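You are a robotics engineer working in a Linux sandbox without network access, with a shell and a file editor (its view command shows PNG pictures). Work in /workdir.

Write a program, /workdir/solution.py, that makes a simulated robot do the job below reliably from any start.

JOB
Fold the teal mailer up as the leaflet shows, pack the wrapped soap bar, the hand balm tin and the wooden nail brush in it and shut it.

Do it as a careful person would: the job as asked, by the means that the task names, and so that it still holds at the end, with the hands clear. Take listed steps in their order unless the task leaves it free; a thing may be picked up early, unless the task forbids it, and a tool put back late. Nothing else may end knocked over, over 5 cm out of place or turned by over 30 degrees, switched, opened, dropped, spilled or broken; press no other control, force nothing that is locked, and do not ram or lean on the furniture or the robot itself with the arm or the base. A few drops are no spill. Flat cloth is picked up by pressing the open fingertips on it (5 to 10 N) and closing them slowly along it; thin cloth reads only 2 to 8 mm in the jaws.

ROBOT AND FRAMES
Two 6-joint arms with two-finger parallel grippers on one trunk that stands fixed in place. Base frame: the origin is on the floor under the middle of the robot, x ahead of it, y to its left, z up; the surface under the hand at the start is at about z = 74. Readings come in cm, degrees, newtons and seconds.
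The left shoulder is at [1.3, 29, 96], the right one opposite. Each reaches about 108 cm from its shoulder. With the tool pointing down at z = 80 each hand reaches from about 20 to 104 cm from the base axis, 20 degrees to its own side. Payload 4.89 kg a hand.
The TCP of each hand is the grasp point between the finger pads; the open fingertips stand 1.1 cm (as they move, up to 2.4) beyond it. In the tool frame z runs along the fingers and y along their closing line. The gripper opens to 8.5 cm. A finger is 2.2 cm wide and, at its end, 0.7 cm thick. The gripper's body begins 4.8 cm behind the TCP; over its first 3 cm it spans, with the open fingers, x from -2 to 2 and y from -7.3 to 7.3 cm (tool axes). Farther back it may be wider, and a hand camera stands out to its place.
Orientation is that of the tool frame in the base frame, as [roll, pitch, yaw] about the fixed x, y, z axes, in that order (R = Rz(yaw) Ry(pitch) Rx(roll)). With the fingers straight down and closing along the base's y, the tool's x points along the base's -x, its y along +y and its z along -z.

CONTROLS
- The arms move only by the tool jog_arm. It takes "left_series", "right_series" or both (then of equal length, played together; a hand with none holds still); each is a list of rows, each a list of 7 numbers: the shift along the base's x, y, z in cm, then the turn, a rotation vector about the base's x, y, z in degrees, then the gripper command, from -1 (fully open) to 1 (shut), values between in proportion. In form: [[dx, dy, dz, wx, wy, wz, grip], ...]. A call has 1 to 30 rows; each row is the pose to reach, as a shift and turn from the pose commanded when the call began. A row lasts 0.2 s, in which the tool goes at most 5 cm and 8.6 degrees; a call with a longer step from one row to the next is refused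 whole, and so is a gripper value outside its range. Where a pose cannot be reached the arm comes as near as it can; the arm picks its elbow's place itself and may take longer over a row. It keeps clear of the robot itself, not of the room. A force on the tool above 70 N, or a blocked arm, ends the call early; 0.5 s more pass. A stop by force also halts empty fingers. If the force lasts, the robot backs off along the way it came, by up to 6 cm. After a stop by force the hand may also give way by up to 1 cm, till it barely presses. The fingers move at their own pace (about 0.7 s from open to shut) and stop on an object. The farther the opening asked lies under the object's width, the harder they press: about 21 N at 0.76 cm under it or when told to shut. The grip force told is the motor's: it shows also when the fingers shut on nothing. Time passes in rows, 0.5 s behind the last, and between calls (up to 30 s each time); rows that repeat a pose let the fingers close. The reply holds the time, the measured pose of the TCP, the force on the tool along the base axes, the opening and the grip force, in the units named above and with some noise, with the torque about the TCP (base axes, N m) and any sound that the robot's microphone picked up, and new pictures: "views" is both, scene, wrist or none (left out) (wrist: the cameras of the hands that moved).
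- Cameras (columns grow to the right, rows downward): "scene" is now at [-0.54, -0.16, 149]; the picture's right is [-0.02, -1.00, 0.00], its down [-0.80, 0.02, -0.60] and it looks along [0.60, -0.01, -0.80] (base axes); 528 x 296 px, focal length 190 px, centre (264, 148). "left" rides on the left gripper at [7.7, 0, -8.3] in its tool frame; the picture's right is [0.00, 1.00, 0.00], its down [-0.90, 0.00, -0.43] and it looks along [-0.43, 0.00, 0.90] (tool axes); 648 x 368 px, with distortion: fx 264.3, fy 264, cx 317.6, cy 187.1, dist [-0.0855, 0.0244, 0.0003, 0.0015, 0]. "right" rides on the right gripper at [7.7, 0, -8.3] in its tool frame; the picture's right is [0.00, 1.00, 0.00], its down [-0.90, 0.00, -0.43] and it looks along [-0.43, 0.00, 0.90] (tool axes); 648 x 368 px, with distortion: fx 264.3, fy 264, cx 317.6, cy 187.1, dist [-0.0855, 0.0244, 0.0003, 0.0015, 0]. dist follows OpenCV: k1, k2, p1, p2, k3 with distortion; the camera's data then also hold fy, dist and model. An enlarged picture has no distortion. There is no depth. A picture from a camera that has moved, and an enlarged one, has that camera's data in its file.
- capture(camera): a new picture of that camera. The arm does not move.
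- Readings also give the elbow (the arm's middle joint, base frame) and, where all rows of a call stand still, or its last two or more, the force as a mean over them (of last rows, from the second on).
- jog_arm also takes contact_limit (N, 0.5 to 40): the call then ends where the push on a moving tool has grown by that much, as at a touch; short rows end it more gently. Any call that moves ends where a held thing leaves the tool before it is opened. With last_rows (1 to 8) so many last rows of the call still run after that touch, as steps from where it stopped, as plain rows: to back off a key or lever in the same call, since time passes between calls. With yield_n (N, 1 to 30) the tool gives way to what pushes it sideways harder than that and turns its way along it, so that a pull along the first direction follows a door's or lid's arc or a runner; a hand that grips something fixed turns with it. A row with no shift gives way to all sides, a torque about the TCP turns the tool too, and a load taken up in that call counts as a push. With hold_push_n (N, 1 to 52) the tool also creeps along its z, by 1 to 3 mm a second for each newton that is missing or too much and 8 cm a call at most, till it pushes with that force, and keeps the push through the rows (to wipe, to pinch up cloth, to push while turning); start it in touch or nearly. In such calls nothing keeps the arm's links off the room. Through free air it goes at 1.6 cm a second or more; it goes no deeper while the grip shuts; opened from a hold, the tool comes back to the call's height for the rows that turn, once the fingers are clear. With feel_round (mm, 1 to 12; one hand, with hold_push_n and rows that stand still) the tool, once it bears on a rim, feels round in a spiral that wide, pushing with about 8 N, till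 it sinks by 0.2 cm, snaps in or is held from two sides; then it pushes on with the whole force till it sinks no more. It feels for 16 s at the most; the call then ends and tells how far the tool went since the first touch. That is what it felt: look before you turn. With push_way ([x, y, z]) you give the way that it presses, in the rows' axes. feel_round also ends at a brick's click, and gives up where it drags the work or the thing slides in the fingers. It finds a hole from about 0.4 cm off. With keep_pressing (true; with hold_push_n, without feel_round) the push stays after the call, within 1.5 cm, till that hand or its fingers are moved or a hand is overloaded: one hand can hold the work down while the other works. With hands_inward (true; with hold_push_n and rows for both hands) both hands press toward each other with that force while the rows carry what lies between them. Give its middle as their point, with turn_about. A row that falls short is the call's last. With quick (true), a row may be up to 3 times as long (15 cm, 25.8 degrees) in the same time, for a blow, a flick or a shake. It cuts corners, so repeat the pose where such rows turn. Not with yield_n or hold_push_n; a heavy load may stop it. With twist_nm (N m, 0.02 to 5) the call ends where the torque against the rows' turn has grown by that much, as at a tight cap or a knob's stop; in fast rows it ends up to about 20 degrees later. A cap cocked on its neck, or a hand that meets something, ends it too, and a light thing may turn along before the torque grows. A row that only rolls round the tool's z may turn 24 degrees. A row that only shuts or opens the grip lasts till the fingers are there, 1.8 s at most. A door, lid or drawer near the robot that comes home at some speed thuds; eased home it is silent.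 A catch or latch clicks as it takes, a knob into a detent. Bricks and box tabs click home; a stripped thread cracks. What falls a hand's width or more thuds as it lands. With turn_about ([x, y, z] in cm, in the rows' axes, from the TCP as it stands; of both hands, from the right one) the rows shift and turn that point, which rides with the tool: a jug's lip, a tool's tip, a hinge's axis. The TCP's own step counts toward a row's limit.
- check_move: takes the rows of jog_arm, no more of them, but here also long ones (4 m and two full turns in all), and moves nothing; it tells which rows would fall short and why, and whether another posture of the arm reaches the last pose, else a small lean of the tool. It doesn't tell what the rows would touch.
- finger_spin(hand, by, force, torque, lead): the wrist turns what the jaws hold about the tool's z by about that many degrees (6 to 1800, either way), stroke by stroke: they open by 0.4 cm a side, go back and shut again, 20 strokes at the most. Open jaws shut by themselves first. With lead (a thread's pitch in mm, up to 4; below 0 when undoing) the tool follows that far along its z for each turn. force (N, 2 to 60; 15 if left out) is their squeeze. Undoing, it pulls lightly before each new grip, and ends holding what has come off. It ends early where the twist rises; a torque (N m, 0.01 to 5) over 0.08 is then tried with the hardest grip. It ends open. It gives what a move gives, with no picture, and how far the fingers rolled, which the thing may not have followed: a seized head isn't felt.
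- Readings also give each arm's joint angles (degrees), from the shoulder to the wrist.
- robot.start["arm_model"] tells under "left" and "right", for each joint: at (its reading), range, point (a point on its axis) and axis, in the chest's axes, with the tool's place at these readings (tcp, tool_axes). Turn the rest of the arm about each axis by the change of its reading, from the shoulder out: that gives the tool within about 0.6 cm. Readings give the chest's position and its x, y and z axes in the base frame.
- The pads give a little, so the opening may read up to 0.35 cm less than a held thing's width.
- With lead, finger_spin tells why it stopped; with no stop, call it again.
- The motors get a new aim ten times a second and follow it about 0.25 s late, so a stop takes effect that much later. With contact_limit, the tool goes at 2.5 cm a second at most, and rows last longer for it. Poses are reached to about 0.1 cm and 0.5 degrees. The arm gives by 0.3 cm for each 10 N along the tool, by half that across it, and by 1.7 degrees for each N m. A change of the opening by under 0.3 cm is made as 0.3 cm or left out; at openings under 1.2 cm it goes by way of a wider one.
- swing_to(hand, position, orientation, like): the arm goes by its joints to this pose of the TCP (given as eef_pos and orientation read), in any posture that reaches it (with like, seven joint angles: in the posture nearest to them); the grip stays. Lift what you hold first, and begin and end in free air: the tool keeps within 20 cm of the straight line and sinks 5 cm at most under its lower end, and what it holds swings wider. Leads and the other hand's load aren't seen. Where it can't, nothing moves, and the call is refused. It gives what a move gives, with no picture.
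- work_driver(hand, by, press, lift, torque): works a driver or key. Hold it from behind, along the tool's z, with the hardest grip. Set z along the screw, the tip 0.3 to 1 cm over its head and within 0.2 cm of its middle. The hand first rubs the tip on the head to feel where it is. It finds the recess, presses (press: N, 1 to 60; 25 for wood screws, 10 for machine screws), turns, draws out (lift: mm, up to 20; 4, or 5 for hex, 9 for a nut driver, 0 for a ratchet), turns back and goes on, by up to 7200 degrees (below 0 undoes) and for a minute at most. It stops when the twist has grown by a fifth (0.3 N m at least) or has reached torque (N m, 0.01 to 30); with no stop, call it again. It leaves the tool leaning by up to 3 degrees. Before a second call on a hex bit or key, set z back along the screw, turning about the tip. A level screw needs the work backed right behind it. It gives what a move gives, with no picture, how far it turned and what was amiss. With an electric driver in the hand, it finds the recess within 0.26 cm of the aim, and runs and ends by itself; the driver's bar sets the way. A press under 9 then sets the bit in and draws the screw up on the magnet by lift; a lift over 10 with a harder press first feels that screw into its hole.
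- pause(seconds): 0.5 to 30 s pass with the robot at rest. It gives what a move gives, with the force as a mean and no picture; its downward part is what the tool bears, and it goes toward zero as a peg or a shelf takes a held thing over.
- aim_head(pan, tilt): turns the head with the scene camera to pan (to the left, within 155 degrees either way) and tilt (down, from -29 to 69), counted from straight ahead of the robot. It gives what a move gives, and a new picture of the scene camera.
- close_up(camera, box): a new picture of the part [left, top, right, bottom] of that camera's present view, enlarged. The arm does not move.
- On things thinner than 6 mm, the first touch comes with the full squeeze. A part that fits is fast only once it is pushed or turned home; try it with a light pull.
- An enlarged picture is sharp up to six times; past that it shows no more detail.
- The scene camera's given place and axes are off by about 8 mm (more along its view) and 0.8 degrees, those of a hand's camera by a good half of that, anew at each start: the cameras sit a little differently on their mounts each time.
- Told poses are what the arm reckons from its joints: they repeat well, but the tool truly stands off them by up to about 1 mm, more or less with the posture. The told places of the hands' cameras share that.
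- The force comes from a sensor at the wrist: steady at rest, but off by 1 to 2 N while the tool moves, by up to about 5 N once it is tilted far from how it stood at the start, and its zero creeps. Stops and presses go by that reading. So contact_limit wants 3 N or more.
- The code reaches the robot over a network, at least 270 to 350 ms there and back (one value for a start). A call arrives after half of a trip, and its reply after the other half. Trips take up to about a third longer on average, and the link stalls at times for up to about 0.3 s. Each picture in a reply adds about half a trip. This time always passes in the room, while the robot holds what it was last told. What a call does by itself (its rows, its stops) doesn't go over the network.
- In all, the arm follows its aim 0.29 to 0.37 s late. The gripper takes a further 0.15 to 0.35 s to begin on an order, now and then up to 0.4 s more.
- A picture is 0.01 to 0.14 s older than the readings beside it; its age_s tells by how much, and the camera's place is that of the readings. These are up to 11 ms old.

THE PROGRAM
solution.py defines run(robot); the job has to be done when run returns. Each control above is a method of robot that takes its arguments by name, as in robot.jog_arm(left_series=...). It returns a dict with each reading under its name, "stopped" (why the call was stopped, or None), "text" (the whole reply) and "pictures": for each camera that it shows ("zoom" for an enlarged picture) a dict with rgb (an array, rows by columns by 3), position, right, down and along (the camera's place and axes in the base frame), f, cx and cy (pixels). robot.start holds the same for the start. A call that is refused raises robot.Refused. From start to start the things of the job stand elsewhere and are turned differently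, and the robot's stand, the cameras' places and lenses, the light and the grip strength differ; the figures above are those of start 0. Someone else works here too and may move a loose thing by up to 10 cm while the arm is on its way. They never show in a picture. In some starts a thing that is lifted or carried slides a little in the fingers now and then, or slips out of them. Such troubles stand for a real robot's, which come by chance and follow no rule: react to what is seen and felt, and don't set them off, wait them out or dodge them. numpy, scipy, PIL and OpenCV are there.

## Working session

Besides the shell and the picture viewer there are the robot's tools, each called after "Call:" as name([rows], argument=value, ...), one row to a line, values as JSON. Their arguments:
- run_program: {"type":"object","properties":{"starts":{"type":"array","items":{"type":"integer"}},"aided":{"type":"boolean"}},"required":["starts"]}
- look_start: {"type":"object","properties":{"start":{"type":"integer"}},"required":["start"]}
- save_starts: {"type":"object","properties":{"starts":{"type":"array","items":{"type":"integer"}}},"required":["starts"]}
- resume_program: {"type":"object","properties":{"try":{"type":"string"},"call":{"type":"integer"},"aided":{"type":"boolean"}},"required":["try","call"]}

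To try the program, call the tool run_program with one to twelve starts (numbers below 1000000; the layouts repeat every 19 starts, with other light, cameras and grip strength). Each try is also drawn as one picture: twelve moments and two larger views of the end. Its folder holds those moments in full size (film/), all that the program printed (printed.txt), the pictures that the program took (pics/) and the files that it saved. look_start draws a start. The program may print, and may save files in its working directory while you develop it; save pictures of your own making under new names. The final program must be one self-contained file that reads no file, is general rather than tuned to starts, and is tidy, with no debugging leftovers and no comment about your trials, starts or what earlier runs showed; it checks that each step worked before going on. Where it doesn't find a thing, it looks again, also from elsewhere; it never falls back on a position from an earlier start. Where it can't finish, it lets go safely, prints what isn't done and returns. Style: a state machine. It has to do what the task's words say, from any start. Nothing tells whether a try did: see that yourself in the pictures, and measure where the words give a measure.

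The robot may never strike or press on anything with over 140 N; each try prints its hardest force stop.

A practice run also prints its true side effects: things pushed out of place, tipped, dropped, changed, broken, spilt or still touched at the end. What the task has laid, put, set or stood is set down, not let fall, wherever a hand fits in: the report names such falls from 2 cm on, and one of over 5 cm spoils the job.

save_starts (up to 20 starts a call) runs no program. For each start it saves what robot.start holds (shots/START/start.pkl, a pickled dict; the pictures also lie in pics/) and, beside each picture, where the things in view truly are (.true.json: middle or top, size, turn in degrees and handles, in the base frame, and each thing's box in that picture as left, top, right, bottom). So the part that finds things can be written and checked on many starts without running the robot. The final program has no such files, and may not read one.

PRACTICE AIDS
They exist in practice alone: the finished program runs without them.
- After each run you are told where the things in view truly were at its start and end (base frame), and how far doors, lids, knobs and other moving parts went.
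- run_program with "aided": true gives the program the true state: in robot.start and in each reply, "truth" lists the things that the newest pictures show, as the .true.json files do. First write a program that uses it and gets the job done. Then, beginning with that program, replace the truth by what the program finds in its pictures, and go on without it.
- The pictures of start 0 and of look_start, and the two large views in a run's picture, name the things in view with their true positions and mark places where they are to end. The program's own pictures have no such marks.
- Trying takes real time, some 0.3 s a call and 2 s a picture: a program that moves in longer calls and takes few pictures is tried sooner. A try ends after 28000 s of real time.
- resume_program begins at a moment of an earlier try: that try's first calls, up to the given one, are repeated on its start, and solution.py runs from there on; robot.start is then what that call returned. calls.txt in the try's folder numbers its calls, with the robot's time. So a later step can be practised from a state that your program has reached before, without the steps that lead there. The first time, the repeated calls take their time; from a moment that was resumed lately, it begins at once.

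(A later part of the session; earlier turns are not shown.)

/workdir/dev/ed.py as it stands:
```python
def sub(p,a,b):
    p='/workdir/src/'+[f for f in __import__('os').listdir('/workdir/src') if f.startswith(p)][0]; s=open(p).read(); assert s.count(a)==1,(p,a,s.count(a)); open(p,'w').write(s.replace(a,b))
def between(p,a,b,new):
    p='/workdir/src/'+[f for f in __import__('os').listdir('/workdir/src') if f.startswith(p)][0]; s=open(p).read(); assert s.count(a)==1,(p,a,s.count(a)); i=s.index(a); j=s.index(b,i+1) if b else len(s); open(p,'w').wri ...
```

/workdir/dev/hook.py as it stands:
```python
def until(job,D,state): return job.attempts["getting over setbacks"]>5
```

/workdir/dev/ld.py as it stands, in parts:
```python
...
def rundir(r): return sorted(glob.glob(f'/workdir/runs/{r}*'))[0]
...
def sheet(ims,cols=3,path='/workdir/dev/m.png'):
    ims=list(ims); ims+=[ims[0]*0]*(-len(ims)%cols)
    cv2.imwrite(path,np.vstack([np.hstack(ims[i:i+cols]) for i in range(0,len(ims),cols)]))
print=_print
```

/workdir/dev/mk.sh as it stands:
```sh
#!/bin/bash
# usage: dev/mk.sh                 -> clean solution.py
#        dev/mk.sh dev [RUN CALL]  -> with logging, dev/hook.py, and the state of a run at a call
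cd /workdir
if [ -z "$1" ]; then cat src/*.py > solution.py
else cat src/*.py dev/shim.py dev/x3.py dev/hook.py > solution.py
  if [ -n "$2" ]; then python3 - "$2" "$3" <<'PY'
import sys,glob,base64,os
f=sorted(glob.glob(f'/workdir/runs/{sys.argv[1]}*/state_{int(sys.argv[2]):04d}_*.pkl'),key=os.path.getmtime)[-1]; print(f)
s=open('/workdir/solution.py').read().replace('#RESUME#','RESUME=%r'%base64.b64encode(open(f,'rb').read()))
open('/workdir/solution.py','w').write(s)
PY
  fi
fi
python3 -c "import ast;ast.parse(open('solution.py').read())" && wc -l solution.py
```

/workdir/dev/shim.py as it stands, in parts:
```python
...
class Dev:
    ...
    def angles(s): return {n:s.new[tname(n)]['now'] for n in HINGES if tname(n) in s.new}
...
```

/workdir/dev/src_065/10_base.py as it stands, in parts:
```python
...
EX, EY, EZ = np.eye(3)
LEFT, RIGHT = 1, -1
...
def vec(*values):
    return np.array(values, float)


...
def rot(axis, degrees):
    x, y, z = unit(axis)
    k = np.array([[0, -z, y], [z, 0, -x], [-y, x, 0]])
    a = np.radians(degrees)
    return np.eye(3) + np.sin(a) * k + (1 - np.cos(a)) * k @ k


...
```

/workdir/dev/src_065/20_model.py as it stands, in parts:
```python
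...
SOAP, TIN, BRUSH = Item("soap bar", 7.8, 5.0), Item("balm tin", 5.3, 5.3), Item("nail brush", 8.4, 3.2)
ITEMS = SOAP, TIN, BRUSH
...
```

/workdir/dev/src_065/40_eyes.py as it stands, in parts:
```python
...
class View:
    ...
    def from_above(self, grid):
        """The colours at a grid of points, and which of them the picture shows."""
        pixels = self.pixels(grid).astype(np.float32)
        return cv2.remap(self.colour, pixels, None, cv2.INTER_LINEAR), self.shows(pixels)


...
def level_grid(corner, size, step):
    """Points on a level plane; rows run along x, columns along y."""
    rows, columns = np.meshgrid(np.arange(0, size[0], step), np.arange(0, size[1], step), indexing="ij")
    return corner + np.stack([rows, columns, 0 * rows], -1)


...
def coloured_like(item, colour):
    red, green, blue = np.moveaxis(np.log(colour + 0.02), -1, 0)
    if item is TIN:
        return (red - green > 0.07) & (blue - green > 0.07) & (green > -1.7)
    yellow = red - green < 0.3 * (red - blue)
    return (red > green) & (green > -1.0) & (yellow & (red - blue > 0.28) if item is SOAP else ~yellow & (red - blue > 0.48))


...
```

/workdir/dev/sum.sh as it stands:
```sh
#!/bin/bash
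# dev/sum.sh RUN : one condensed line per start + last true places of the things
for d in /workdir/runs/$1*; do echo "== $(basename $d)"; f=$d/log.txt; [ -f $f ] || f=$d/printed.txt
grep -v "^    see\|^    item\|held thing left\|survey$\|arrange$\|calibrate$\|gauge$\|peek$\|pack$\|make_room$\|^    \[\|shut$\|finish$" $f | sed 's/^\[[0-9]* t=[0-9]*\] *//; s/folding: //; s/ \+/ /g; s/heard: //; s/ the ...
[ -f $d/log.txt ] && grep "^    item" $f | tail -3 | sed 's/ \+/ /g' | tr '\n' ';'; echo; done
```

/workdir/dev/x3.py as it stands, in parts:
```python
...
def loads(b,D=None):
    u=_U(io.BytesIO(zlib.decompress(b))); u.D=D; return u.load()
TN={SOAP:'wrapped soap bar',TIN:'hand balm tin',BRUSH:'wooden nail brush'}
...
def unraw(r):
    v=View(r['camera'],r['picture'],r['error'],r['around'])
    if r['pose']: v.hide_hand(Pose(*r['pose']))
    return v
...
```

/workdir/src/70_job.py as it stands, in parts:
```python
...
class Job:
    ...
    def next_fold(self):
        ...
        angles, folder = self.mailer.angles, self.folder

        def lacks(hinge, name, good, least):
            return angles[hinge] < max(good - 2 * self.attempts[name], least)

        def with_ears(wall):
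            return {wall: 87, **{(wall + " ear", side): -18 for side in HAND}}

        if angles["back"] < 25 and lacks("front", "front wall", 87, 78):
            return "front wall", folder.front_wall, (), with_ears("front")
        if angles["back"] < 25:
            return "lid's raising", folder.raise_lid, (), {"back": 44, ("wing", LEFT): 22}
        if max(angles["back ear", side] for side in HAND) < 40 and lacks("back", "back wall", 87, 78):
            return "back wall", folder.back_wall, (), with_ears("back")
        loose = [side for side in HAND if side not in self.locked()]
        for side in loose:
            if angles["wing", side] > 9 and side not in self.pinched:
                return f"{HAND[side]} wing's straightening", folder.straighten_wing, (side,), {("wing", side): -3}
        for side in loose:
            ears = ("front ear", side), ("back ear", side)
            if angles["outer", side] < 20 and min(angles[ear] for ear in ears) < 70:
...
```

```bash
cd /workdir && grep -A3 "lid's raising" runs/066_start8/log.txt | cut -c1-220; awk '$1>=48 && $1<=80' runs/066_start8/moves.txt | cut -c1-220; echo; awk '$1>=219 && $1<=246' runs/066_start11/moves.txt | cut -c1-220; grep -A4 "right inner" runs/066_start11/log.txt | cut -c1-260
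```

```text
[63 t=157] folding: lid's raising
    see 0.6s [63.42  9.36 73.97 -4.32] d=[-0.28  0.16  0.02 -0.32] front=100(85!) back=1(20!) lid=-2(9!) fearL=-15 wingL=40 fearR=-16 
[78 t=201] folding: lid's raising
    see 0.6s [63.27  9.41 73.97 -4.27] d=[-0.03  0.11  0.02 -0.27] front=85 back=30 lid=0(7!) fearL=-15 wingL=41 fearR=-16 
[90 t=239] folding: back wall
    see 0.7s [63.72  9.14 73.97 -5.65] d=[-0.08  0.14  0.02  0.35] front=76(85!) back=87(154!) fearL=-15 bearL=-24 wingL=41(31!) fearR=-16 bearR=-23 
48 jog_arm t=116  | L*(58.1 36.5 96.4) F(-0 -0 0) w0.00 | R*(55.4 -17.4 96.3) F(0 0 0) w0.00  
49 jog_arm t=120  | L*(47.3 10.0 76.5) F(-0 0 0) w6.63 | R*(65.9 8.3 77.2) F(1 0 0) w0.00  
50 jog_arm t=123 hold_push_n keep_pressing push_way | L (47.2 10.0 76.6) F(-0 0 1) w6.63 | R*(66.0 8.3 76.8) F(-7 -3 27) w0.00  
51 jog_arm t=125 contact_limit | L*(47.2 10.0 75.8) F(-1 1 0) w6.63 | R (66.0 8.3 76.8) F(-9 -4 36) w0.00  hand): the force on the too 
52 jog_arm t=127  | L*(48.0 10.1 75.8) F(-1 -0 0) w6.63 | R (66.0 8.3 76.8) F(-9 -4 36) w0.00  
53 jog_arm t=129 hold_push_n keep_pressing push_way | L*(48.6 10.0 75.8) F(-7 0 2) w6.63 | R (66.1 8.3 76.8) F(-8 -4 35) w0.00  
54 jog_arm t=134  | L*(50.3 10.1 76.8) F(-6 2 -1) w6.63 | R (66.3 8.3 76.8) F(-1 -5 35) w0.00  front=33
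55 jog_arm t=138  | L*(60.2 11.8 79.4) F(-14 1 11) w0.00 | R (66.4 8.3 76.8) F(1 -4 35) w0.00  front=147 fearL=-26 fearR=-26
56 pause t=142 seconds | L (60.3 11.8 79.3) F(-12 1 9) w0.00 | R (66.4 8.3 76.8) F(1 -4 35) w0.00  front=148 fearL=-34 fearR=-34
57 jog_arm t=146  | L*(48.8 10.7 87.8) F(-1 -0 -0) w0.00 | R (66.4 8.3 76.8) F(0 -4 35) w0.00  front=86 fearL=-15 fearR=-15
58 jog_arm t=148  | L (48.9 10.7 87.7) F(-1 -1 -0) w0.00 | R*(65.9 8.3 77.6) F(0 -0 0) w0.00  
59 jog_arm t=153  | L*(58.5 36.6 96.3) F(-1 0 -0) w0.00 | R*(55.5 -17.3 96.4) F(0 1 -0) w0.00  
60 jog_arm t=157  | L*(64.1 28.6 109.3) F(-0 0 -1) w0.00 | R*(61.8 -9.9 109.4) F(0 0 0) w0.00  
64 jog_arm t=163  | L*(58.7 36.8 96.4) F(-0 -0 0) w0.00 | R*(55.5 -17.1 96.4) F(0 0 0) w0.00  
65 jog_arm t=167  | L*(85.5 25.7 77.1) F(-1 0 0) w2.68 | R*(62.4 6.1 77.2) F(0 -1 1) w0.00  
66 jog_arm t=170 hold_push_n keep_pressing push_way | L (85.4 25.7 77.2) F(-0 0 0) w2.68 | R*(62.5 6.0 76.8) F(-7 -3 32) w0.00  
67 jog_arm t=172 contact_limit | L*(85.4 25.7 76.4) F(-0 -0 1) w2.68 | R (62.5 6.0 76.8) F(-9 -3 42) w0.00  hand): the force on the too 
68 jog_arm t=174  | L*(85.3 25.0 76.4) F(-0 0 0) w2.68 | R (62.5 6.0 76.8) F(-9 -3 42) w0.00  
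69 jog_arm t=177 hold_push_n keep_pressing push_way | L*(85.4 24.6 76.4) F(1 5 0) w2.73 | R (62.5 6.0 76.8) F(-9 -3 42) w0.00  
70 jog_arm t=181  | L*(85.0 23.1 77.0) F(-2 2 -2) w2.68 | R (62.6 5.9 76.8) F(-7 -6 42) w0.00  wingL=37
71 jog_arm t=186  | L*(71.8 21.8 90.0) F(1 2 -0) w0.99 | R (62.6 5.9 76.8) F(-7 -6 42) w0.00  back=66 lid=9 tuck=-1 wingL=77
72 jog_arm t=191  | L*(84.1 30.5 81.2) F(-1 -0 -0) w0.99 | R (62.6 5.9 76.8) F(-7 -7 42) w0.00  back=20 wingL=39
73 jog_arm t=193  | L (84.2 30.5 81.1) F(-1 -1 -1) w0.99 | R*(62.5 6.1 77.5) F(0 -1 0) w0.00  
74 jog_arm t=198  | L*(58.8 36.5 96.3) F(-0 -0 -1) w0.00 | R*(55.5 -17.1 96.4) F(-0 0 -0) w0.00  
75 jog_arm t=201  | L*(64.3 28.5 109.3) F(-0 0 -1) w0.00 | R*(61.9 -9.7 109.3) F(0 -0 0) w0.00  
79 jog_arm t=208  | L*(59.4 36.7 96.4) F(-0 0 -0) w0.00 | R*(55.4 -17.2 96.5) F(0 0 0) w0.00  
80 jog_arm t=212  | L*(85.9 29.2 76.6) F(-2 -0 1) w0.96 | R*(62.8 5.9 77.3) F(0 -1 1) w0.00  

219 jog_arm t=628  | L*(64.0 43.8 96.2) F(0 -1 0) w0.00 | R*(61.7 -10.2 96.4) F(-0 -0 -0) w0.00  
220 jog_arm t=633  | L*(68.6 18.9 77.1) F(-0 -1 0) w0.00 | R*(66.7 -12.7 78.9) F(-0 -1 2) w4.44  
221 jog_arm t=636 hold_push_n keep_pressing push_way | L*(68.6 18.9 76.8) F(-5 -1 20) w0.00 | R (66.6 -12.7 78.9) F(-0 -1 1) w4.44  
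222 jog_arm t=643  | L (68.6 19.0 76.8) F(-6 -1 24) w0.00 | R*(67.6 6.9 80.3) F(1 -8 10) w5.32  outerR=90 topR=100 innerR=20
223 jog_arm t=644  | L (68.6 19.0 76.8) F(-6 -1 24) w0.00 | R*(67.6 6.9 80.3) F(1 -8 10) w5.32  
224 jog_arm t=649  | L (68.6 18.9 76.8) F(-5 -5 24) w0.00 | R*(67.6 6.9 78.9) F(4 18 12) w4.35  front=88 fearR=90 outerR=89 topR=98 innerR=63
225 jog_arm t=651  | L (68.6 18.8 76.8) F(-5 -5 24) w0.00 | R*(67.6 6.9 78.9) F(4 18 12) w4.35  
226 jog_arm t=653  | L (68.6 18.8 76.8) F(-5 -5 24) w0.00 | R*(67.6 6.8 79.1) F(5 16 11) w4.23  
227 jog_arm t=655  | L (68.6 18.8 76.8) F(-5 -5 24) w0.00 | R*(67.5 6.8 79.3) F(3 14 11) w4.00  
228 jog_arm t=658  | L (68.6 18.8 76.8) F(-5 -5 24) w0.00 | R*(67.5 6.7 79.6) F(0 11 11) w3.76  
229 jog_arm t=662  | L (68.6 18.8 76.8) F(-5 -5 24) w0.00 | R*(65.9 6.1 89.5) F(-0 -0 -1) w4.23  fearR=89 topR=57 innerR=37
230 jog_arm t=666  | L*(68.7 21.3 86.5) F(-0 -2 0) w0.00 | R (66.0 6.1 89.4) F(-0 -0 -0) w4.23  
231 jog_arm t=671  | L*(64.0 43.7 96.4) F(0 -2 0) w0.00 | R*(61.7 -10.2 96.3) F(0 -0 -0) w0.00  bearR=89 outerR=51
232 jog_arm t=674  | L*(69.6 35.7 109.4) F(-0 -1 0) w0.00 | R*(68.0 -2.7 109.3) F(-0 -1 0) w0.00  
236 jog_arm t=681  | L*(64.0 43.8 96.4) F(0 -2 0) w0.00 | R*(61.6 -10.2 96.4) F(-0 -0 0) w0.00  
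237 jog_arm t=685  | L*(68.7 18.9 77.1) F(0 -1 1) w0.00 | R*(67.2 -3.6 81.1) F(-0 -1 1) w8.31  
238 jog_arm t=688 hold_push_n keep_pressing push_way | L*(68.7 18.9 76.8) F(-5 -1 19) w0.00 | R (67.2 -3.6 81.1) F(-0 -1 1) w8.31  
239 jog_arm t=695  | L (68.7 19.1 76.8) F(-4 3 23) w0.00 | R*(67.5 7.0 79.9) F(0 -2 1) w4.96  fearR=90 bearR=90 outerR=87 topR=77 innerR=44
240 jog_arm t=696  | L (68.7 19.1 76.8) F(-4 3 23) w0.00 | R*(67.5 7.0 79.9) F(-0 -2 1) w4.96  
241 jog_arm t=699  | L (68.7 19.1 76.8) F(-4 3 23) w0.00 | R*(67.5 7.0 77.8) F(-1 -0 2) w2.92 t hand): the held thing left outerR=89 topR=98 innerR=62
242 jog_arm t=702  | L (68.8 19.0 76.8) F(-4 2 23) w0.00 | R*(67.5 6.1 77.9) F(-1 -0 -1) w1.56 ht hand): the held thing lef topR=80 innerR=99
243 jog_arm t=704  | L (68.8 19.0 76.8) F(-4 2 23) w0.00 | R*(67.5 6.1 77.9) F(-0 0 -0) w1.16  front=89 back=89
244 jog_arm t=706  | L (68.8 19.0 76.8) F(-4 2 23) w0.00 | R*(67.5 6.1 78.0) F(-0 -4 -1) w0.95  outerR=90 topR=81
245 jog_arm t=709  | L (68.8 19.0 76.8) F(-4 2 23) w0.00 | R*(67.5 6.1 77.3) F(-0 -0 -0) w1.16  innerR=98
246 jog_arm t=712  | L (68.8 19.0 76.8) F(-4 2 23) w0.00 | R*(67.6 6.1 86.4) F(-1 -0 -1) w5.97  
[218 t=623] folding: right inner wall
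setback at 228: the inner wall does not come up to the outer one
[228 t=658] recover
    see 1.2s [68.86 16.52 73.95 -2.61] d=[0.06 0.12 0.   0.39] front=89 back=86(88) lid=4(-0) fearL=90 bearL=90 wingL=-4(-3) outerL=90 topL=90(92) innerL=90(87) fearR=99(89!) bearR=112(89!) outerR=52 topR=22(57!) innerR=82(37!) 
[235 t=674] folding: right inner wall
      # 241 STOP stopped in row 9 (right hand): the held thing left the tool;
      # 242 heard: click, click
      # 242 STOP stopped in row 12 (right hand): the held thing left the tool
    see 0.5s [69.   16.64 73.95 -2.74] d=[0.1  0.14 0.   0.26] front=90 back=87(89) lid=4(-0) fearL=90 bearL=90 wingL=-4(-3) outerL=90 topL=90(92) innerL=90(87) fearR=90 bearR=90 outerR=91(90) topR=90(82!) innerR=90(98!) 
```

```bash
cd /workdir && for d in runs/065* runs/066*; do n=$(grep -m1 "lid's raising" $d/log.txt | sed 's/^\[\([0-9]*\).*/\1/'); echo "$(basename $d) $(awk -v n=$n '$1>=n+6 && $1<=n+9' $d/moves.txt | sed 's/.*L\*\(([^)]*)\) \(F([^)]*)\).*w0.00/\2/' | tr '\n' '|')"; done
cat > dev/t18.py <<'E'
exec(open('/workdir/dev/ld.py').read())
ims=[]
for r in ('065_start5','066_start9','066_start4'):
    f=sorted(glob.glob(rundir(r)+'/item_*soap.pkl'))[-1]
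    o=loads(open(f,'rb').read()); v=unraw(o['view'])
    grid=level_grid(o['corner'],(28,28),0.125)
    colour,shown=v.from_above(grid+1.6*EZ)
    im=np.clip(colour*130,0,255).astype(np.uint8)[...,::-1]
    m=np.stack([coloured_like(i,colour)&o['allowed'] for i in ITEMS],-1).astype(np.uint8)*255
    ims+=[cv2.resize(np.hstack([im,m]),None,fx=1.4,fy=1.4)]
sheet(ims,3)
E
python3 dev/t18.py
```

```text
065_start1 F(2 5 0)  |F(1 1 -1)  back=4 lid=2 wingL=26|F(2 2 -3)  back=79 lid=6 wingL=45|F(1 -2 -1)  back=28 wingL=22|
065_start2 F(-1 5 1)  |F(1 4 -0)  back=3 lid=1 wingL=28|F(3 4 -2)  back=78 lid=6 wingL=46|F(1 0 -0)  back=29 wingL=23|
065_start5 F(1 4 1)  |F(-1 3 -0)  back=3 lid=1 wingL=30|F(3 4 0)  back=77 lid=6 wingL=46|F(-0 0 0)  back=28 wingL=23|
065_start7 F(-1 4 2)  |F(-4 2 -3)  back=3 lid=1 wingL=28|F(2 4 -2)  back=78 lid=6 wingL=47|F(-2 0 -1)  back=29 wingL=23|
066_start0 F(-0 5 2)  |F(-2 1 -1)  back=4 lid=1 wingL=27|F(1 0 -1)  back=78 lid=6 wingL=46|F(-1 -1 1)  back=29 wingL=23|
066_start10 F(1 5 1)  |F(3 4 1)  back=4 lid=2 wingL=26|F(4 5 0)  back=78 lid=7 wingL=46|F(3 2 3)  back=28 wingL=23|
066_start11 F(1 4 3)  |F(1 0 -1)  back=3 lid=1 wingL=29|F(3 2 -1)  back=77 lid=7 wingL=47|F(0 -3 -0)  back=29 wingL=24|
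066_start3 F(0 4 1)  |F(-0 0 -0)  back=2 lid=1 wingL=30|F(2 2 -2)  back=78 lid=7 wingL=46|F(-0 -3 1)  back=28 wingL=23|
066_start4 F(0 5 0)  |F(1 3 -1)  back=2 lid=1 wingL=31|F(3 2 -2)  back=80 lid=6 wingL=45|F(1 -0 -0)  back=32 wingL=23|
066_start6 F(1 4 1)  |F(1 4 1)  back=2 lid=1 wingL=28|F(1 5 1)  back=75 lid=7 wingL=55|F(0 1 1)  back=30 wingL=27|
066_start8 F(1 5 0)  |F(-2 2 -2)  wingL=37|F(1 2 -0)  back=66 lid=9 tuck=-1 wingL=77|F(-1 -0 -0)  back=20 wingL=39|
066_start9 F(1 5 0)  |F(-2 3 -1)  back=4 lid=1 wingL=28|F(3 1 1)  back=79 lid=7 wingL=45|F(0 -1 0)  back=28 wingL=22|
```

View /workdir/dev/m.png

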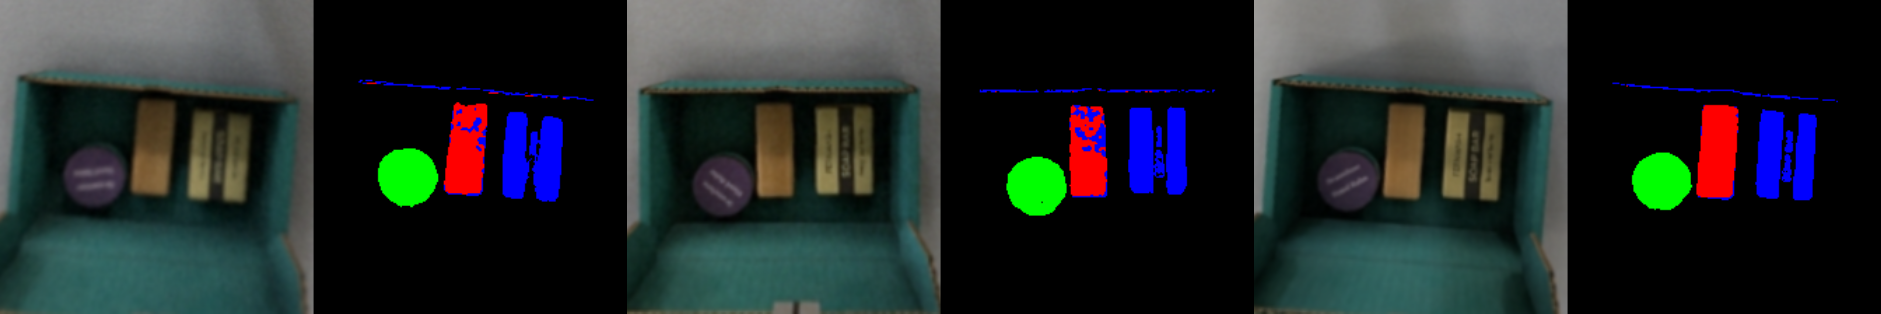

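```bash
cd /workdir && cat > dev/t19.py <<'E'
exec(open('/workdir/dev/ld.py').read())
import collections
res=collections.defaultdict(list)
for d in sorted(glob.glob('/workdir/runs/06[56]*')):
    for f in sorted(glob.glob(d+'/item_*.pkl')):
        o=loads(open(f,'rb').read()); it=o['item']
        if it is TIN: continue
        t=o['T'].get(TN[it]); tray=o['slack']>1.5
        if t is None or (tray and t['centre'][2]<75.2): continue
        v=unraw(o['view'])
        P=level_grid(-vec(it.length-1,it.width-0.8,0)/2,(it.length-1,it.width-0.8),0.15).reshape(-1,3)@rot(EZ,t['yaw']).T+vec(*t['centre'])+EZ
        c,s=v.from_above(P[None]); c=c[0][s[0]]
        if len(c)<50: continue
        r,g,b=np.log(c+0.02).T; k=g>-1.0
        if k.sum()<50: print(f,'dark',np.percentile(g,(50,90))); continue
        res[it.name,tray].append((os.path.basename(d),np.percentile(((r-g)/(r-b))[k],(3,50,97)),np.percentile((r-b)[k],(3,50)),np.percentile(g,(50,90))))
for k,v in res.items():
    print(k,len(v))
    for j,n in((1,'ratio'),(2,'r-b'),(3,'g')):
        a=np.array([x[j] for x in v]); print('   ',n,'min',a.min(0),'med',np.median(a,0),'max',a.max(0))
E
python3 dev/t19.py
```

```text
('soap bar', False) 23
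    ratio min [0.16 0.21 0.27] med [0.2  0.22 0.34] max [0.22 0.23 0.39]
    r-b min [0.16 0.49] med [0.2  0.53] max [0.32 0.55]
    g min [0.09 0.2 ] med [0.23 0.34] max [0.32 0.42]
('soap bar', True) 37
    ratio min [0.01 0.09 0.13] med [0.09 0.14 0.18] max [0.15 0.18 0.22]
    r-b min [0.27 0.47] med [0.31 0.51] max [0.38 0.59]
    g min [-0.61 -0.33] med [-0.45 -0.06] max [-0.22  0.13]
('nail brush', False) 15
    ratio min [0.34 0.37 0.38] med [0.36 0.37 0.39] max [0.36 0.38 0.43]
    r-b min [0.47 0.83] med [0.73 0.85] max [0.78 0.87]
    g min [-0.21 -0.13] med [-0.11 -0.01] max [-0.04  0.07]
('nail brush', True) 12
    ratio min [0.28 0.31 0.33] med [0.31 0.33 0.35] max [0.33 0.34 0.37]
    r-b min [0.67 0.8 ] med [0.72 0.86] max [0.79 0.96]
    g min [-0.64 -0.46] med [-0.53 -0.24] max [-0.37 -0.18]
```

```bash
cd /workdir && python3 - <<'E'
import sys; sys.path.insert(0,'dev')
from ed import *
sub('40','''    yellow = red - green < 0.3 * (red - blue)
''','''    yellow = red - green < np.minimum(0.3 * (red - blue), 0.18)
''')
sub('70','''        if angles["back"] < 25 and lacks("front", "front wall", 87, 78):
            return "front wall", folder.front_wall, (), with_ears("front")
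        if angles["back"] < 25:
            return "lid's raising", folder.raise_lid, (), {"back": 44, ("wing", LEFT): 22}
''','''        if not self.attempts["lid's raising"] and lacks("front", "front wall", 87, 78):
            return "front wall", folder.front_wall, (), with_ears("front")
        if lacks("back", "lid's raising", 26, 18):
            return "lid's raising", folder.raise_lid, (), {"back": 28, "lid": 5, ("wing", LEFT): 23}
''')
E
sed -i 's/held thing left\\|survey/STOP.*held thing left\\|survey/' dev/sum.sh; dev/mk.sh dev
```

```text
1895 solution.py
```

Call:
run_program(starts=[12,13,14,15,16,17,18,21,24,26,27,30], aided=true)

```text
start 12: the program ran to its end; ended at 1131 s after 408 calls; force stops 0; side effects: none; picture: runs/067_start12/film.png
truly, at the start (base frame, cm): teal mailer middle [53.2, 3.0, 74.1], turned -87.0 degrees; wrapped soap bar middle [43.5, 34.6, 75.0], turned -22.0 degrees; teal mailer inside top [53.6, 3.0, 74.3], turned -87.0 degrees; hand balm tin middle [64.5, -27.9, 74.9], turned 95.0 degrees; wooden nail brush middle [45.6, -28.2, 75.0], turned -145.0 degrees; teal mailer left inner wall middle [52.1, 24.2, 74.1], turned to 0.0 degrees (shut 90.0, open 0.0); teal mailer left wall top middle [52.2, 20.7, 74.1], turned to 0.0 degrees (shut 90.0, open 0.0); teal mailer left back ear middle [62.2, 17.0, 74.1], turned to 0.0 degrees (shut 90.0, open 0.0); teal mailer left outer wall middle [52.4, 17.1, 74.1], turned to 0.0 degrees (shut 90.0, open 0.0); teal mailer left lid wing middle [72.3, 16.2, 74.1], turned to 0.0 degrees (shut 90.0, open 0.0); teal mailer left front ear middle [42.7, 16.0, 74.1], turned to -0.0 degrees (shut 90.0, open 0.0); teal mailer right inner wall middle [54.3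, -18.2, 74.1], turned to 0.0 degrees (shut 90.0, open 0.0); leaflet middle [87.0, -32.5, 87.3], turned -94.0 degrees; teal mailer right wall top middle [54.1, -14.7, 74.1], turned to 0.0 degrees (shut 90.0, open 0.0); teal mailer back wall middle [63.1, 3.5, 74.1], turned to -0.0 degrees (shut 90.0, open 0.0); teal mailer right outer wall middle [53.9, -11.1, 74.1], turned to 0.0 degrees (shut 90.0, open 0.0)
truly, at the end (base frame, cm): teal mailer left wall top middle [54.0, 13.8, 80.6], turned to 92.9 degrees (shut 90.0, open 0.0); teal mailer right wall top middle [54.1, -7.2, 80.6], turned to 93.8 degrees (shut 90.0, open 0.0); teal mailer left outer wall middle [54.0, 14.1, 77.4], turned to 89.6 degrees (shut 90.0, open 0.0); teal mailer right outer wall middle [54.1, -7.6, 77.4], turned to 89.6 degrees (shut 90.0, open 0.0); teal mailer left inner wall middle [54.0, 13.4, 77.4], turned to 86.4 degrees (shut 90.0, open 0.0); teal mailer left lid wing middle [54.0, 12.7, 78.0], turned to 97.2 degrees (shut 90.0, open 0.0); teal mailer right inner wall middle [54.1, -6.9, 77.4], turned to 85.5 degrees (shut 90.0, open 0.0); teal mailer right lid wing middle [54.1, -5.9, 78.0], turned to 101.1 degrees (shut 90.0, open 0.0); teal mailer lid middle [54.1, 3.3, 80.4], turned to 90.9 degrees (shut 90.0, open 0.0)
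truly, parts that move: teal mailer left inner wall turns from 90 (shut) to 0 (open) degrees: 0 at the start, 0 to 109.7 on the way, 86.4 at the end; teal mailer left wall top turns from 90 (shut) to 0 (open) degrees: 0 at the start, 0 to 99.5 on the way, 92.9 at the end; teal mailer left back ear turns from 90 (shut) to 0 (open) degrees: 0 at the start, -40.2 to 156.3 on the way, 89.6 at the end; teal mailer left outer wall turns from 90 (shut) to 0 (open) degrees: 0 at the start, 0 to 92.3 on the way, 89.6 at the end; teal mailer left lid wing turns from 90 (shut) to 0 (open) degrees: 0 at the start, -14.8 to 172 on the way, 97.2 at the end; teal mailer left front ear turns from 90 (shut) to 0 (open) degrees: -0 at the start, -40.6 to 155.5 on the way, 89.6 at the end; teal mailer right inner wall turns from 90 (shut) to 0 (open) degrees: 0 at the start, 0 to 98.6 on the way, 85.5 at the end; teal mailer right wall top turns from 90 (shut) to 0 (open) degrees: 0 at the start, -0.4 to 99.5 on the way, 93.8 at the end

start 13: the program ran to its end; ended at 1015 s after 362 calls; force stops 0; side effects: none; picture: runs/067_start13/film.png
truly, at the start (base frame, cm): teal mailer middle [56.0, -1.5, 74.1], turned -71.0 degrees; wrapped soap bar middle [63.8, 40.4, 75.0], turned -165.0 degrees; teal mailer inside top [56.4, -1.4, 74.3], turned -71.0 degrees; hand balm tin middle [49.2, -31.7, 74.9], turned -118.0 degrees; wooden nail brush middle [77.4, -23.3, 75.0], turned -49.0 degrees; teal mailer left back ear middle [61.0, 14.4, 74.1], turned to 0.0 degrees (shut 90.0, open 0.0); teal mailer left lid wing middle [70.9, 16.3, 74.1], turned to 0.0 degrees (shut 90.0, open 0.0); teal mailer left inner wall middle [49.2, 18.6, 74.1], turned to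 0.0 degrees (shut 90.0, open 0.0); teal mailer left wall top middle [50.4, 15.3, 74.1], turned to 0.0 degrees (shut 90.0, open 0.0); teal mailer left outer wall middle [51.5, 11.9, 74.1], turned to 0.0 degrees (shut 90.0, open 0.0); teal mailer right inner wall middle [62.8, -21.6, 74.1], turned to 0.0 degrees (shut 90.0, open 0.0); leaflet middle [97.0, -29.0, 87.3], turned -83.0 degrees; teal mailer right wall top middle [61.7, -18.2, 74.1], turned to 0.0 degrees (shut 90.0, open 0.0); teal mailer lid middle [74.6, 4.8, 74.1], turned to -0.0 degrees (shut 90.0, open 0.0); teal mailer back wall middle [65.4, 1.7, 74.1], turned to -0.0 degrees (shut 90.0, open 0.0); teal mailer right outer wall middle [60.5, -14.8, 74.1], turned to 0.0 degrees (shut 90.0, open 0.0)
truly, at the end (base frame, cm): teal mailer left wall top middle [58.1, 13.5, 80.6], turned to 92.8 degrees (shut 90.0, open 0.0); teal mailer right wall top middle [58.3, -7.5, 80.6], turned to 93.5 degrees (shut 90.0, open 0.0); teal mailer left outer wall middle [58.1, 13.9, 77.4], turned to 89.6 degrees (shut 90.0, open 0.0); teal mailer right outer wall middle [58.3, -7.8, 77.4], turned to 89.6 degrees (shut 90.0, open 0.0); teal mailer left inner wall middle [58.1, 13.2, 77.4], turned to 86.6 degrees (shut 90.0, open 0.0); teal mailer left lid wing middle [58.1, 12.4, 78.0], turned to 98.5 degrees (shut 90.0, open 0.0); teal mailer right inner wall middle [58.3, -7.1, 77.4], turned to 85.9 degrees (shut 90.0, open 0.0); teal mailer right lid wing middle [58.3, -6.2, 78.0], turned to 101.1 degrees (shut 90.0, open 0.0)
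truly, parts that move: teal mailer left back ear turns from 90 (shut) to 0 (open) degrees: 0 at the start, -43.8 to 152.7 on the way, 89.6 at the end; teal mailer left lid wing turns from 90 (shut) to 0 (open) degrees: 0 at the start, -14.9 to 171.9 on the way, 98.5 at the end; teal mailer left inner wall turns from 90 (shut) to 0 (open) degrees: 0 at the start, 0 to 109.7 on the way, 86.6 at the end; teal mailer left wall top turns from 90 (shut) to 0 (open) degrees: 0 at the start, 0 to 99.3 on the way, 92.8 at the end; teal mailer left outer wall turns from 90 (shut) to 0 (open) degrees: 0 at the start, 0 to 92.4 on the way, 89.6 at the end; teal mailer right inner wall turns from 90 (shut) to 0 (open) degrees: 0 at the start, 0 to 109 on the way, 85.9 at the end; teal mailer right wall top turns from 90 (shut) to 0 (open) degrees: 0 at the start, -0.4 to 99.1 on the way, 93.5 at the end; teal mailer lid turns from 90 (shut) to 0 (open) degrees: -0 at the start, -1.3 to 91 on the way, 91 at the end

start 14: the program ran to its end; ended at 1097 s after 406 calls; force stops 0; side effects: none; picture: runs/067_start14/film.png
truly, at the start (base frame, cm): teal mailer middle [65.4, 15.0, 74.1], turned -39.0 degrees; wrapped soap bar middle [51.9, 44.7, 75.0], turned 134.0 degrees; teal mailer inside top [65.6, 15.3, 74.3], turned -39.0 degrees; hand balm tin middle [45.5, -28.2, 74.9], turned -74.0 degrees; wooden nail brush middle [80.6, -10.2, 75.0], turned -8.0 degrees; teal mailer left back ear middle [61.0, 31.0, 74.1], turned to 0.0 degrees (shut 90.0, open 0.0); teal mailer left outer wall middle [54.4, 23.8, 74.1], turned to 0.0 degrees (shut 90.0, open 0.0); teal mailer left wall top middle [51.6, 26.0, 74.1], turned to 0.0 degrees (shut 90.0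, open 0.0); teal mailer left inner wall middle [48.8, 28.2, 74.1], turned to 0.0 degrees (shut 90.0, open 0.0); teal mailer left lid wing middle [68.3, 38.0, 74.1], turned to 0.0 degrees (shut 90.0, open 0.0); teal mailer back wall middle [71.6, 22.7, 74.1], turned to -0.0 degrees (shut 90.0, open 0.0); teal mailer left front ear middle [48.7, 15.8, 74.1], turned to -0.0 degrees (shut 90.0, open 0.0); teal mailer right front ear middle [69.8, -1.1, 74.1], turned to -0.0 degrees (shut 90.0, open 0.0); teal mailer lid middle [77.7, 30.3, 74.1], turned to 0.0 degrees (shut 90.0, open 0.0); teal mailer front wall middle [59.2, 7.3, 74.1], turned to 0.0 degrees (shut 90.0, open 0.0); teal mailer tuck flap middle [83.5, 37.6, 74.1], turned to -0.0 degrees (shut 90.0, open 0.0)
truly, at the end (base frame, cm): teal mailer middle [59.4, 11.5, 74.1], turned -89.0 degrees; teal mailer left wall top middle [59.2, 22.0, 80.6], turned to 94.2 degrees (shut 90.0, open 0.0); teal mailer left outer wall middle [59.2, 22.3, 77.4], turned to 89.6 degrees (shut 90.0, open 0.0); teal mailer left lid wing middle [59.2, 20.9, 78.0], turned to 96.2 degrees (shut 90.0, open 0.0); teal mailer left inner wall middle [59.2, 21.6, 77.4], turned to 85.2 degrees (shut 90.0, open 0.0); teal mailer front wall middle [52.7, 11.3, 77.4], turned to 89.3 degrees (shut 90.0, open 0.0); teal mailer lid middle [59.4, 11.5, 80.4], turned to 91.0 degrees (shut 90.0, open 0.0); teal mailer tuck flap middle [53.0, 11.3, 77.3], turned to 88.6 degrees (shut 90.0, open 0.0)
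truly, parts that move: teal mailer left back ear turns from 90 (shut) to 0 (open) degrees: 0 at the start, -42.5 to 154.4 on the way, 89.6 at the end; teal mailer left outer wall turns from 90 (shut) to 0 (open) degrees: 0 at the start, 0 to 92.5 on the way, 89.6 at the end; teal mailer left wall top turns from 90 (shut) to 0 (open) degrees: 0 at the start, 0 to 99.4 on the way, 94.2 at the end; teal mailer left inner wall turns from 90 (shut) to 0 (open) degrees: 0 at the start, 0 to 108.9 on the way, 85.2 at the end; teal mailer left lid wing turns from 90 (shut) to 0 (open) degrees: 0 at the start, -14.5 to 168.9 on the way, 96.2 at the end; teal mailer back wall turns from 90 (shut) to 0 (open) degrees: -0 at the start, -0 to 152 on the way, 89.7 at the end; teal mailer left front ear turns from 90 (shut) to 0 (open) degrees: -0 at the start, -38.2 to 156 on the way, 89.6 at the end; teal mailer right front ear turns from 90 (shut) to 0 (open) degrees: -0 at the start, -38.2 to 157.1 on the way, 89.6 at the end

start 15: the program ran to its end; ended at 1111 s after 396 calls; force stops 0; side effects: none; picture: runs/067_start15/film.png
truly, at the start (base frame, cm): teal mailer middle [56.6, 2.7, 74.1], turned -118.0 degrees; wrapped soap bar middle [48.6, 29.3, 75.0], turned 155.0 degrees; teal mailer inside top [57.0, 2.5, 74.3], turned -118.0 degrees; hand balm tin middle [52.1, -25.2, 74.9], turned 124.0 degrees; wooden nail brush middle [61.1, -35.6, 75.0], turned 121.0 degrees; teal mailer left outer wall middle [63.3, 15.1, 74.1], turned to 0.0 degrees (shut 90.0, open 0.0); teal mailer left front ear middle [54.4, 19.2, 74.1], turned to -0.0 degrees (shut 90.0, open 0.0); teal mailer left wall top middle [65.0, 18.3, 74.1], turned to 0.0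 degrees (shut 90.0, open 0.0); teal mailer left inner wall middle [66.7, 21.4, 74.1], turned to 0.0 degrees (shut 90.0, open 0.0); teal mailer right inner wall middle [46.6, -16.0, 74.1], turned to 0.0 degrees (shut 90.0, open 0.0); teal mailer right wall top middle [48.3, -12.9, 74.1], turned to 0.0 degrees (shut 90.0, open 0.0); teal mailer right back ear middle [58.9, -13.8, 74.1], turned to 0.0 degrees (shut 90.0, open 0.0); teal mailer front wall middle [47.9, 7.3, 74.1], turned to 0.0 degrees (shut 90.0, open 0.0); teal mailer right outer wall middle [50.0, -9.7, 74.1], turned to 0.0 degrees (shut 90.0, open 0.0); teal mailer left back ear middle [71.6, 10.0, 74.1], turned to 0.0 degrees (shut 90.0, open 0.0); teal mailer right lid wing middle [68.4, -17.3, 74.1], turned to 0.0 degrees (shut 90.0, open 0.0)
truly, at the end (base frame, cm): teal mailer right wall top middle [61.1, -10.3, 80.6], turned to 93.5 degrees (shut 90.0, open 0.0); teal mailer right outer wall middle [61.1, -10.7, 77.4], turned to 89.6 degrees (shut 90.0, open 0.0); teal mailer right inner wall middle [61.1, -9.9, 77.4], turned to 85.9 degrees (shut 90.0, open 0.0); teal mailer right lid wing middle [61.2, -9.0, 78.0], turned to 101.6 degrees (shut 90.0, open 0.0); teal mailer left wall top middle [62.9, 10.6, 80.6], turned to 94.4 degrees (shut 90.0, open 0.0); teal mailer left outer wall middle [62.9, 11.0, 77.4], turned to 89.6 degrees (shut 90.0, open 0.0)
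truly, parts that move: teal mailer left outer wall turns from 90 (shut) to 0 (open) degrees: 0 at the start, 0 to 92.6 on the way, 89.6 at the end; teal mailer left front ear turns from 90 (shut) to 0 (open) degrees: -0 at the start, -29.7 to 155.5 on the way, 89.6 at the end; teal mailer left wall top turns from 90 (shut) to 0 (open) degrees: 0 at the start, 0 to 99.4 on the way, 94.4 at the end; teal mailer left inner wall turns from 90 (shut) to 0 (open) degrees: 0 at the start, 0 to 99.2 on the way, 84.9 at the end; teal mailer right inner wall turns from 90 (shut) to 0 (open) degrees: 0 at the start, 0 to 109.7 on the way, 85.9 at the end; teal mailer right wall top turns from 90 (shut) to 0 (open) degrees: 0 at the start, -0.3 to 99.3 on the way, 93.5 at the end; teal mailer right back ear turns from 90 (shut) to 0 (open) degrees: 0 at the start, -40.8 to 154.4 on the way, 89.6 at the end; teal mailer front wall turns from 90 (shut) to 0 (open) degrees: 0 at the start, 0 to 147.6 on the way, 89.3 at the end

start 16: the program ran to its end; ended at 1040 s after 374 calls; force stops 0; side effects: none; picture: runs/067_start16/film.png
truly, at the start (base frame, cm): teal mailer middle [57.2, 12.9, 74.1], turned -76.0 degrees; wrapped soap bar middle [77.4, 37.4, 75.0], turned 86.0 degrees; teal mailer inside top [57.6, 13.0, 74.3], turned -76.0 degrees; hand balm tin middle [52.3, -13.1, 74.9], turned 128.0 degrees; wooden nail brush middle [77.2, -24.8, 75.0], turned 127.0 degrees; teal mailer left inner wall middle [52.2, 33.5, 74.1], turned to 0.0 degrees (shut 90.0, open 0.0); teal mailer left wall top middle [53.1, 30.1, 74.1], turned to 0.0 degrees (shut 90.0, open 0.0); teal mailer left outer wall middle [53.9, 26.6, 74.1], turned to 0.0 degrees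 (shut 90.0, open 0.0); teal mailer left back ear middle [63.5, 28.3, 74.1], turned to 0.0 degrees (shut 90.0, open 0.0); teal mailer left front ear middle [44.5, 23.7, 74.1], turned to -0.0 degrees (shut 90.0, open 0.0); teal mailer right inner wall middle [62.1, -7.7, 74.1], turned to 0.0 degrees (shut 90.0, open 0.0); teal mailer left lid wing middle [73.6, 29.3, 74.1], turned to 0.0 degrees (shut 90.0, open 0.0); teal mailer right front ear middle [50.8, -2.5, 74.1], turned to -0.0 degrees (shut 90.0, open 0.0); teal mailer right wall top middle [61.3, -4.3, 74.1], turned to 0.0 degrees (shut 90.0, open 0.0); teal mailer back wall middle [66.8, 15.2, 74.1], turned to -0.0 degrees (shut 90.0, open 0.0); teal mailer right outer wall middle [60.5, -0.8, 74.1], turned to 0.0 degrees (shut 90.0, open 0.0)
truly, at the end (base frame, cm): teal mailer left wall top middle [59.2, 17.3, 80.6], turned to 93.6 degrees (shut 90.0, open 0.0); teal mailer left outer wall middle [59.2, 17.7, 77.4], turned to 89.6 degrees (shut 90.0, open 0.0); teal mailer left lid wing middle [59.2, 16.2, 78.0], turned to 96.8 degrees (shut 90.0, open 0.0); teal mailer left inner wall middle [59.2, 16.9, 77.4], turned to 85.8 degrees (shut 90.0, open 0.0); teal mailer right wall top middle [59.1, -3.7, 80.6], turned to 94.0 degrees (shut 90.0, open 0.0); teal mailer right outer wall middle [59.1, -4.0, 77.4], turned to 89.6 degrees (shut 90.0, open 0.0); teal mailer front wall middle [52.5, 6.8, 77.4], turned to 89.3 degrees (shut 90.0, open 0.0); teal mailer tuck flap middle [52.8, 6.8, 77.3], turned to 88.7 degrees (shut 90.0, open 0.0); teal mailer lid middle [59.2, 6.8, 80.4], turned to 90.9 degrees (shut 90.0, open 0.0); teal mailer right inner wall middle [59.1, -3.3, 77.4], turned to 85.4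 degrees (shut 90.0, open 0.0); teal mailer right lid wing middle [59.1, -2.4, 78.0], turned to 101.0 degrees (shut 90.0, open 0.0)
truly, parts that move: teal mailer left inner wall turns from 90 (shut) to 0 (open) degrees: 0 at the start, 0 to 107.3 on the way, 85.8 at the end; teal mailer left wall top turns from 90 (shut) to 0 (open) degrees: 0 at the start, 0 to 99.5 on the way, 93.6 at the end; teal mailer left outer wall turns from 90 (shut) to 0 (open) degrees: 0 at the start, 0 to 92.2 on the way, 89.6 at the end; teal mailer left back ear turns from 90 (shut) to 0 (open) degrees: 0 at the start, -43.5 to 154 on the way, 89.6 at the end; teal mailer left front ear turns from 90 (shut) to 0 (open) degrees: -0 at the start, -37.7 to 155.4 on the way, 89.6 at the end; teal mailer right inner wall turns from 90 (shut) to 0 (open) degrees: 0 at the start, 0 to 98.8 on the way, 85.4 at the end; teal mailer left lid wing turns from 90 (shut) to 0 (open) degrees: 0 at the start, -14.5 to 172 on the way, 96.8 at the end; teal mailer right front ear turns from 90 (shut) to 0 (open) degrees: -0 at the start, -37.7 to 156.9 on the way, 89.7 at the end

start 17: the program ran to its end; ended at 1097 s after 392 calls; force stops 0; side effects: none; picture: runs/067_start17/film.png
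truly, at the start (base frame, cm): teal mailer middle [52.1, 3.0, 74.1], turned -149.0 degrees; wrapped soap bar middle [45.9, 39.8, 75.0], turned 69.0 degrees; teal mailer inside top [52.3, 2.7, 74.3], turned -149.0 degrees; hand balm tin middle [49.9, -34.5, 74.9], turned -92.0 degrees; wooden nail brush middle [62.9, -41.7, 75.0], turned 131.0 degrees; teal mailer left front ear middle [58.6, 18.4, 74.1], turned to -0.0 degrees (shut 90.0, open 0.0); teal mailer left outer wall middle [64.2, 10.3, 74.1], turned to 0.0 degrees (shut 90.0, open 0.0); teal mailer left wall top middle [67.3, 12.2, 74.1], turned to 0.0 degrees (shut 90.0, open 0.0); teal mailer front wall middle [47.0, 11.5, 74.1], turned to 0.0 degrees (shut 90.0, open 0.0); teal mailer left inner wall middle [70.3, 14.0, 74.1], turned to 0.0 degrees (shut 90.0, open 0.0); teal mailer tuck flap middle [67.2, -21.8, 74.1], turned to -0.0 degrees (shut 90.0, open 0.0); teal mailer right lid wing middle [52.0, -20.2, 74.1], turned to 0.0 degrees (shut 90.0, open 0.0); teal mailer left back ear middle [68.7, 1.6, 74.1], turned to 0.0 degrees (shut 90.0, open 0.0); teal mailer lid middle [62.3, -13.8, 74.1], turned to 0.0 degrees (shut 90.0, open 0.0); teal mailer back wall middle [57.3, -5.5, 74.1], turned to -0.0 degrees (shut 90.0, open 0.0); leaflet middle [90.4, -40.9, 87.3], turned -84.0 degrees
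truly, at the end (base frame, cm): teal mailer right wall top middle [52.8, -7.6, 80.6], turned to 93.3 degrees (shut 90.0, open 0.0); teal mailer left wall top middle [54.5, 13.4, 80.6], turned to 92.8 degrees (shut 90.0, open 0.0); teal mailer right outer wall middle [52.8, -8.0, 77.4], turned to 89.6 degrees (shut 90.0, open 0.0); teal mailer right inner wall middle [52.9, -7.2, 77.4], turned to 86.1 degrees (shut 90.0, open 0.0); teal mailer right lid wing middle [52.9, -6.3, 78.0], turned to 101.3 degrees (shut 90.0, open 0.0); teal mailer left outer wall middle [54.5, 13.7, 77.4], turned to 89.6 degrees (shut 90.0, open 0.0); teal mailer left lid wing middle [54.4, 12.2, 78.0], turned to 97.2 degrees (shut 90.0, open 0.0); teal mailer left inner wall middle [54.4, 13.0, 77.4], turned to 86.6 degrees (shut 90.0, open 0.0); teal mailer lid middle [53.7, 2.9, 80.4], turned to 90.9 degrees (shut 90.0, open 0.0)
truly, parts that move: teal mailer left front ear turns from 90 (shut) to 0 (open) degrees: -0 at the start, -38.7 to 157.2 on the way, 89.6 at the end; teal mailer left outer wall turns from 90 (shut) to 0 (open) degrees: 0 at the start, 0 to 92.4 on the way, 89.6 at the end; teal mailer left wall top turns from 90 (shut) to 0 (open) degrees: 0 at the start, 0 to 99.5 on the way, 92.8 at the end; teal mailer front wall turns from 90 (shut) to 0 (open) degrees: 0 at the start, 0 to 149.7 on the way, 89.3 at the end; teal mailer left inner wall turns from 90 (shut) to 0 (open) degrees: 0 at the start, 0 to 109.5 on the way, 86.6 at the end; teal mailer tuck flap turns from 90 (shut) to 0 (open) degrees: -0 at the start, -0 to 115.1 on the way, 88.7 at the end; teal mailer right lid wing turns from 90 (shut) to 0 (open) degrees: 0 at the start, -0.9 to 171.9 on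 the way, 101.3 at the end; teal mailer left back ear turns from 90 (shut) to 0 (open) degrees: 0 at the start, -40.5 to 153.1 on the way, 89.6 at the end

start 18: the program ran to its end; ended at 1115 s after 409 calls; force stops 0; side effects: none; picture: runs/067_start18/film.png
truly, at the start (base frame, cm): teal mailer middle [47.8, -2.9, 74.1], turned -112.0 degrees; wrapped soap bar middle [46.4, 27.7, 75.0], turned 106.0 degrees; teal mailer inside top [48.2, -3.1, 74.3], turned -112.0 degrees; hand balm tin middle [44.4, -33.0, 74.9], turned 49.0 degrees; wooden nail brush middle [58.8, -38.2, 75.0], turned 144.0 degrees; teal mailer left back ear middle [61.9, 5.9, 74.1], turned to 0.0 degrees (shut 90.0, open 0.0); teal mailer left lid wing middle [70.7, 1.0, 74.1], turned to 0.0 degrees (shut 90.0, open 0.0); teal mailer left wall top middle [54.4, 13.5, 74.1], turned to 0.0 degrees (shut 90.0, open 0.0); teal mailer left outer wall middle [53.1, 10.1, 74.1], turned to 0.0 degrees (shut 90.0, open 0.0); teal mailer left inner wall middle [55.7, 16.8, 74.1], turned to 0.0 degrees (shut 90.0, open 0.0); teal mailer back wall middle [57.0, -6.6, 74.1], turned to -0.0 degrees (shut 90.0, open 0.0); teal mailer lid middle [66.1, -10.2, 74.1], turned to -0.0 degrees (shut 90.0, open 0.0); teal mailer left front ear middle [43.8, 13.2, 74.1], turned to -0.0 degrees (shut 90.0, open 0.0); leaflet middle [83.5, -41.7, 87.3], turned -74.0 degrees; teal mailer tuck flap middle [74.8, -13.7, 74.1], turned to -0.0 degrees (shut 90.0, open 0.0); teal mailer front wall middle [38.7, 0.7, 74.1], turned to 0.0 degrees (shut 90.0, open 0.0)
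truly, at the end (base frame, cm): teal mailer right wall top middle [51.1, -8.2, 80.6], turned to 93.6 degrees (shut 90.0, open 0.0); teal mailer left wall top middle [53.0, 12.8, 80.6], turned to 93.0 degrees (shut 90.0, open 0.0); teal mailer right outer wall middle [51.0, -8.5, 77.4], turned to 89.6 degrees (shut 90.0, open 0.0); teal mailer right inner wall middle [51.1, -7.8, 77.4], turned to 85.8 degrees (shut 90.0, open 0.0); teal mailer right lid wing middle [51.2, -6.9, 78.0], turned to 101.2 degrees (shut 90.0, open 0.0); teal mailer left outer wall middle [53.0, 13.1, 77.4], turned to 89.6 degrees (shut 90.0, open 0.0); teal mailer left lid wing middle [52.9, 11.7, 78.0], turned to 95.9 degrees (shut 90.0, open 0.0); teal mailer left inner wall middle [52.9, 12.4, 77.4], turned to 86.4 degrees (shut 90.0, open 0.0); teal mailer lid middle [52.1, 2.3, 80.4], turned to 91.0 degrees (shut 90.0, open 0.0)
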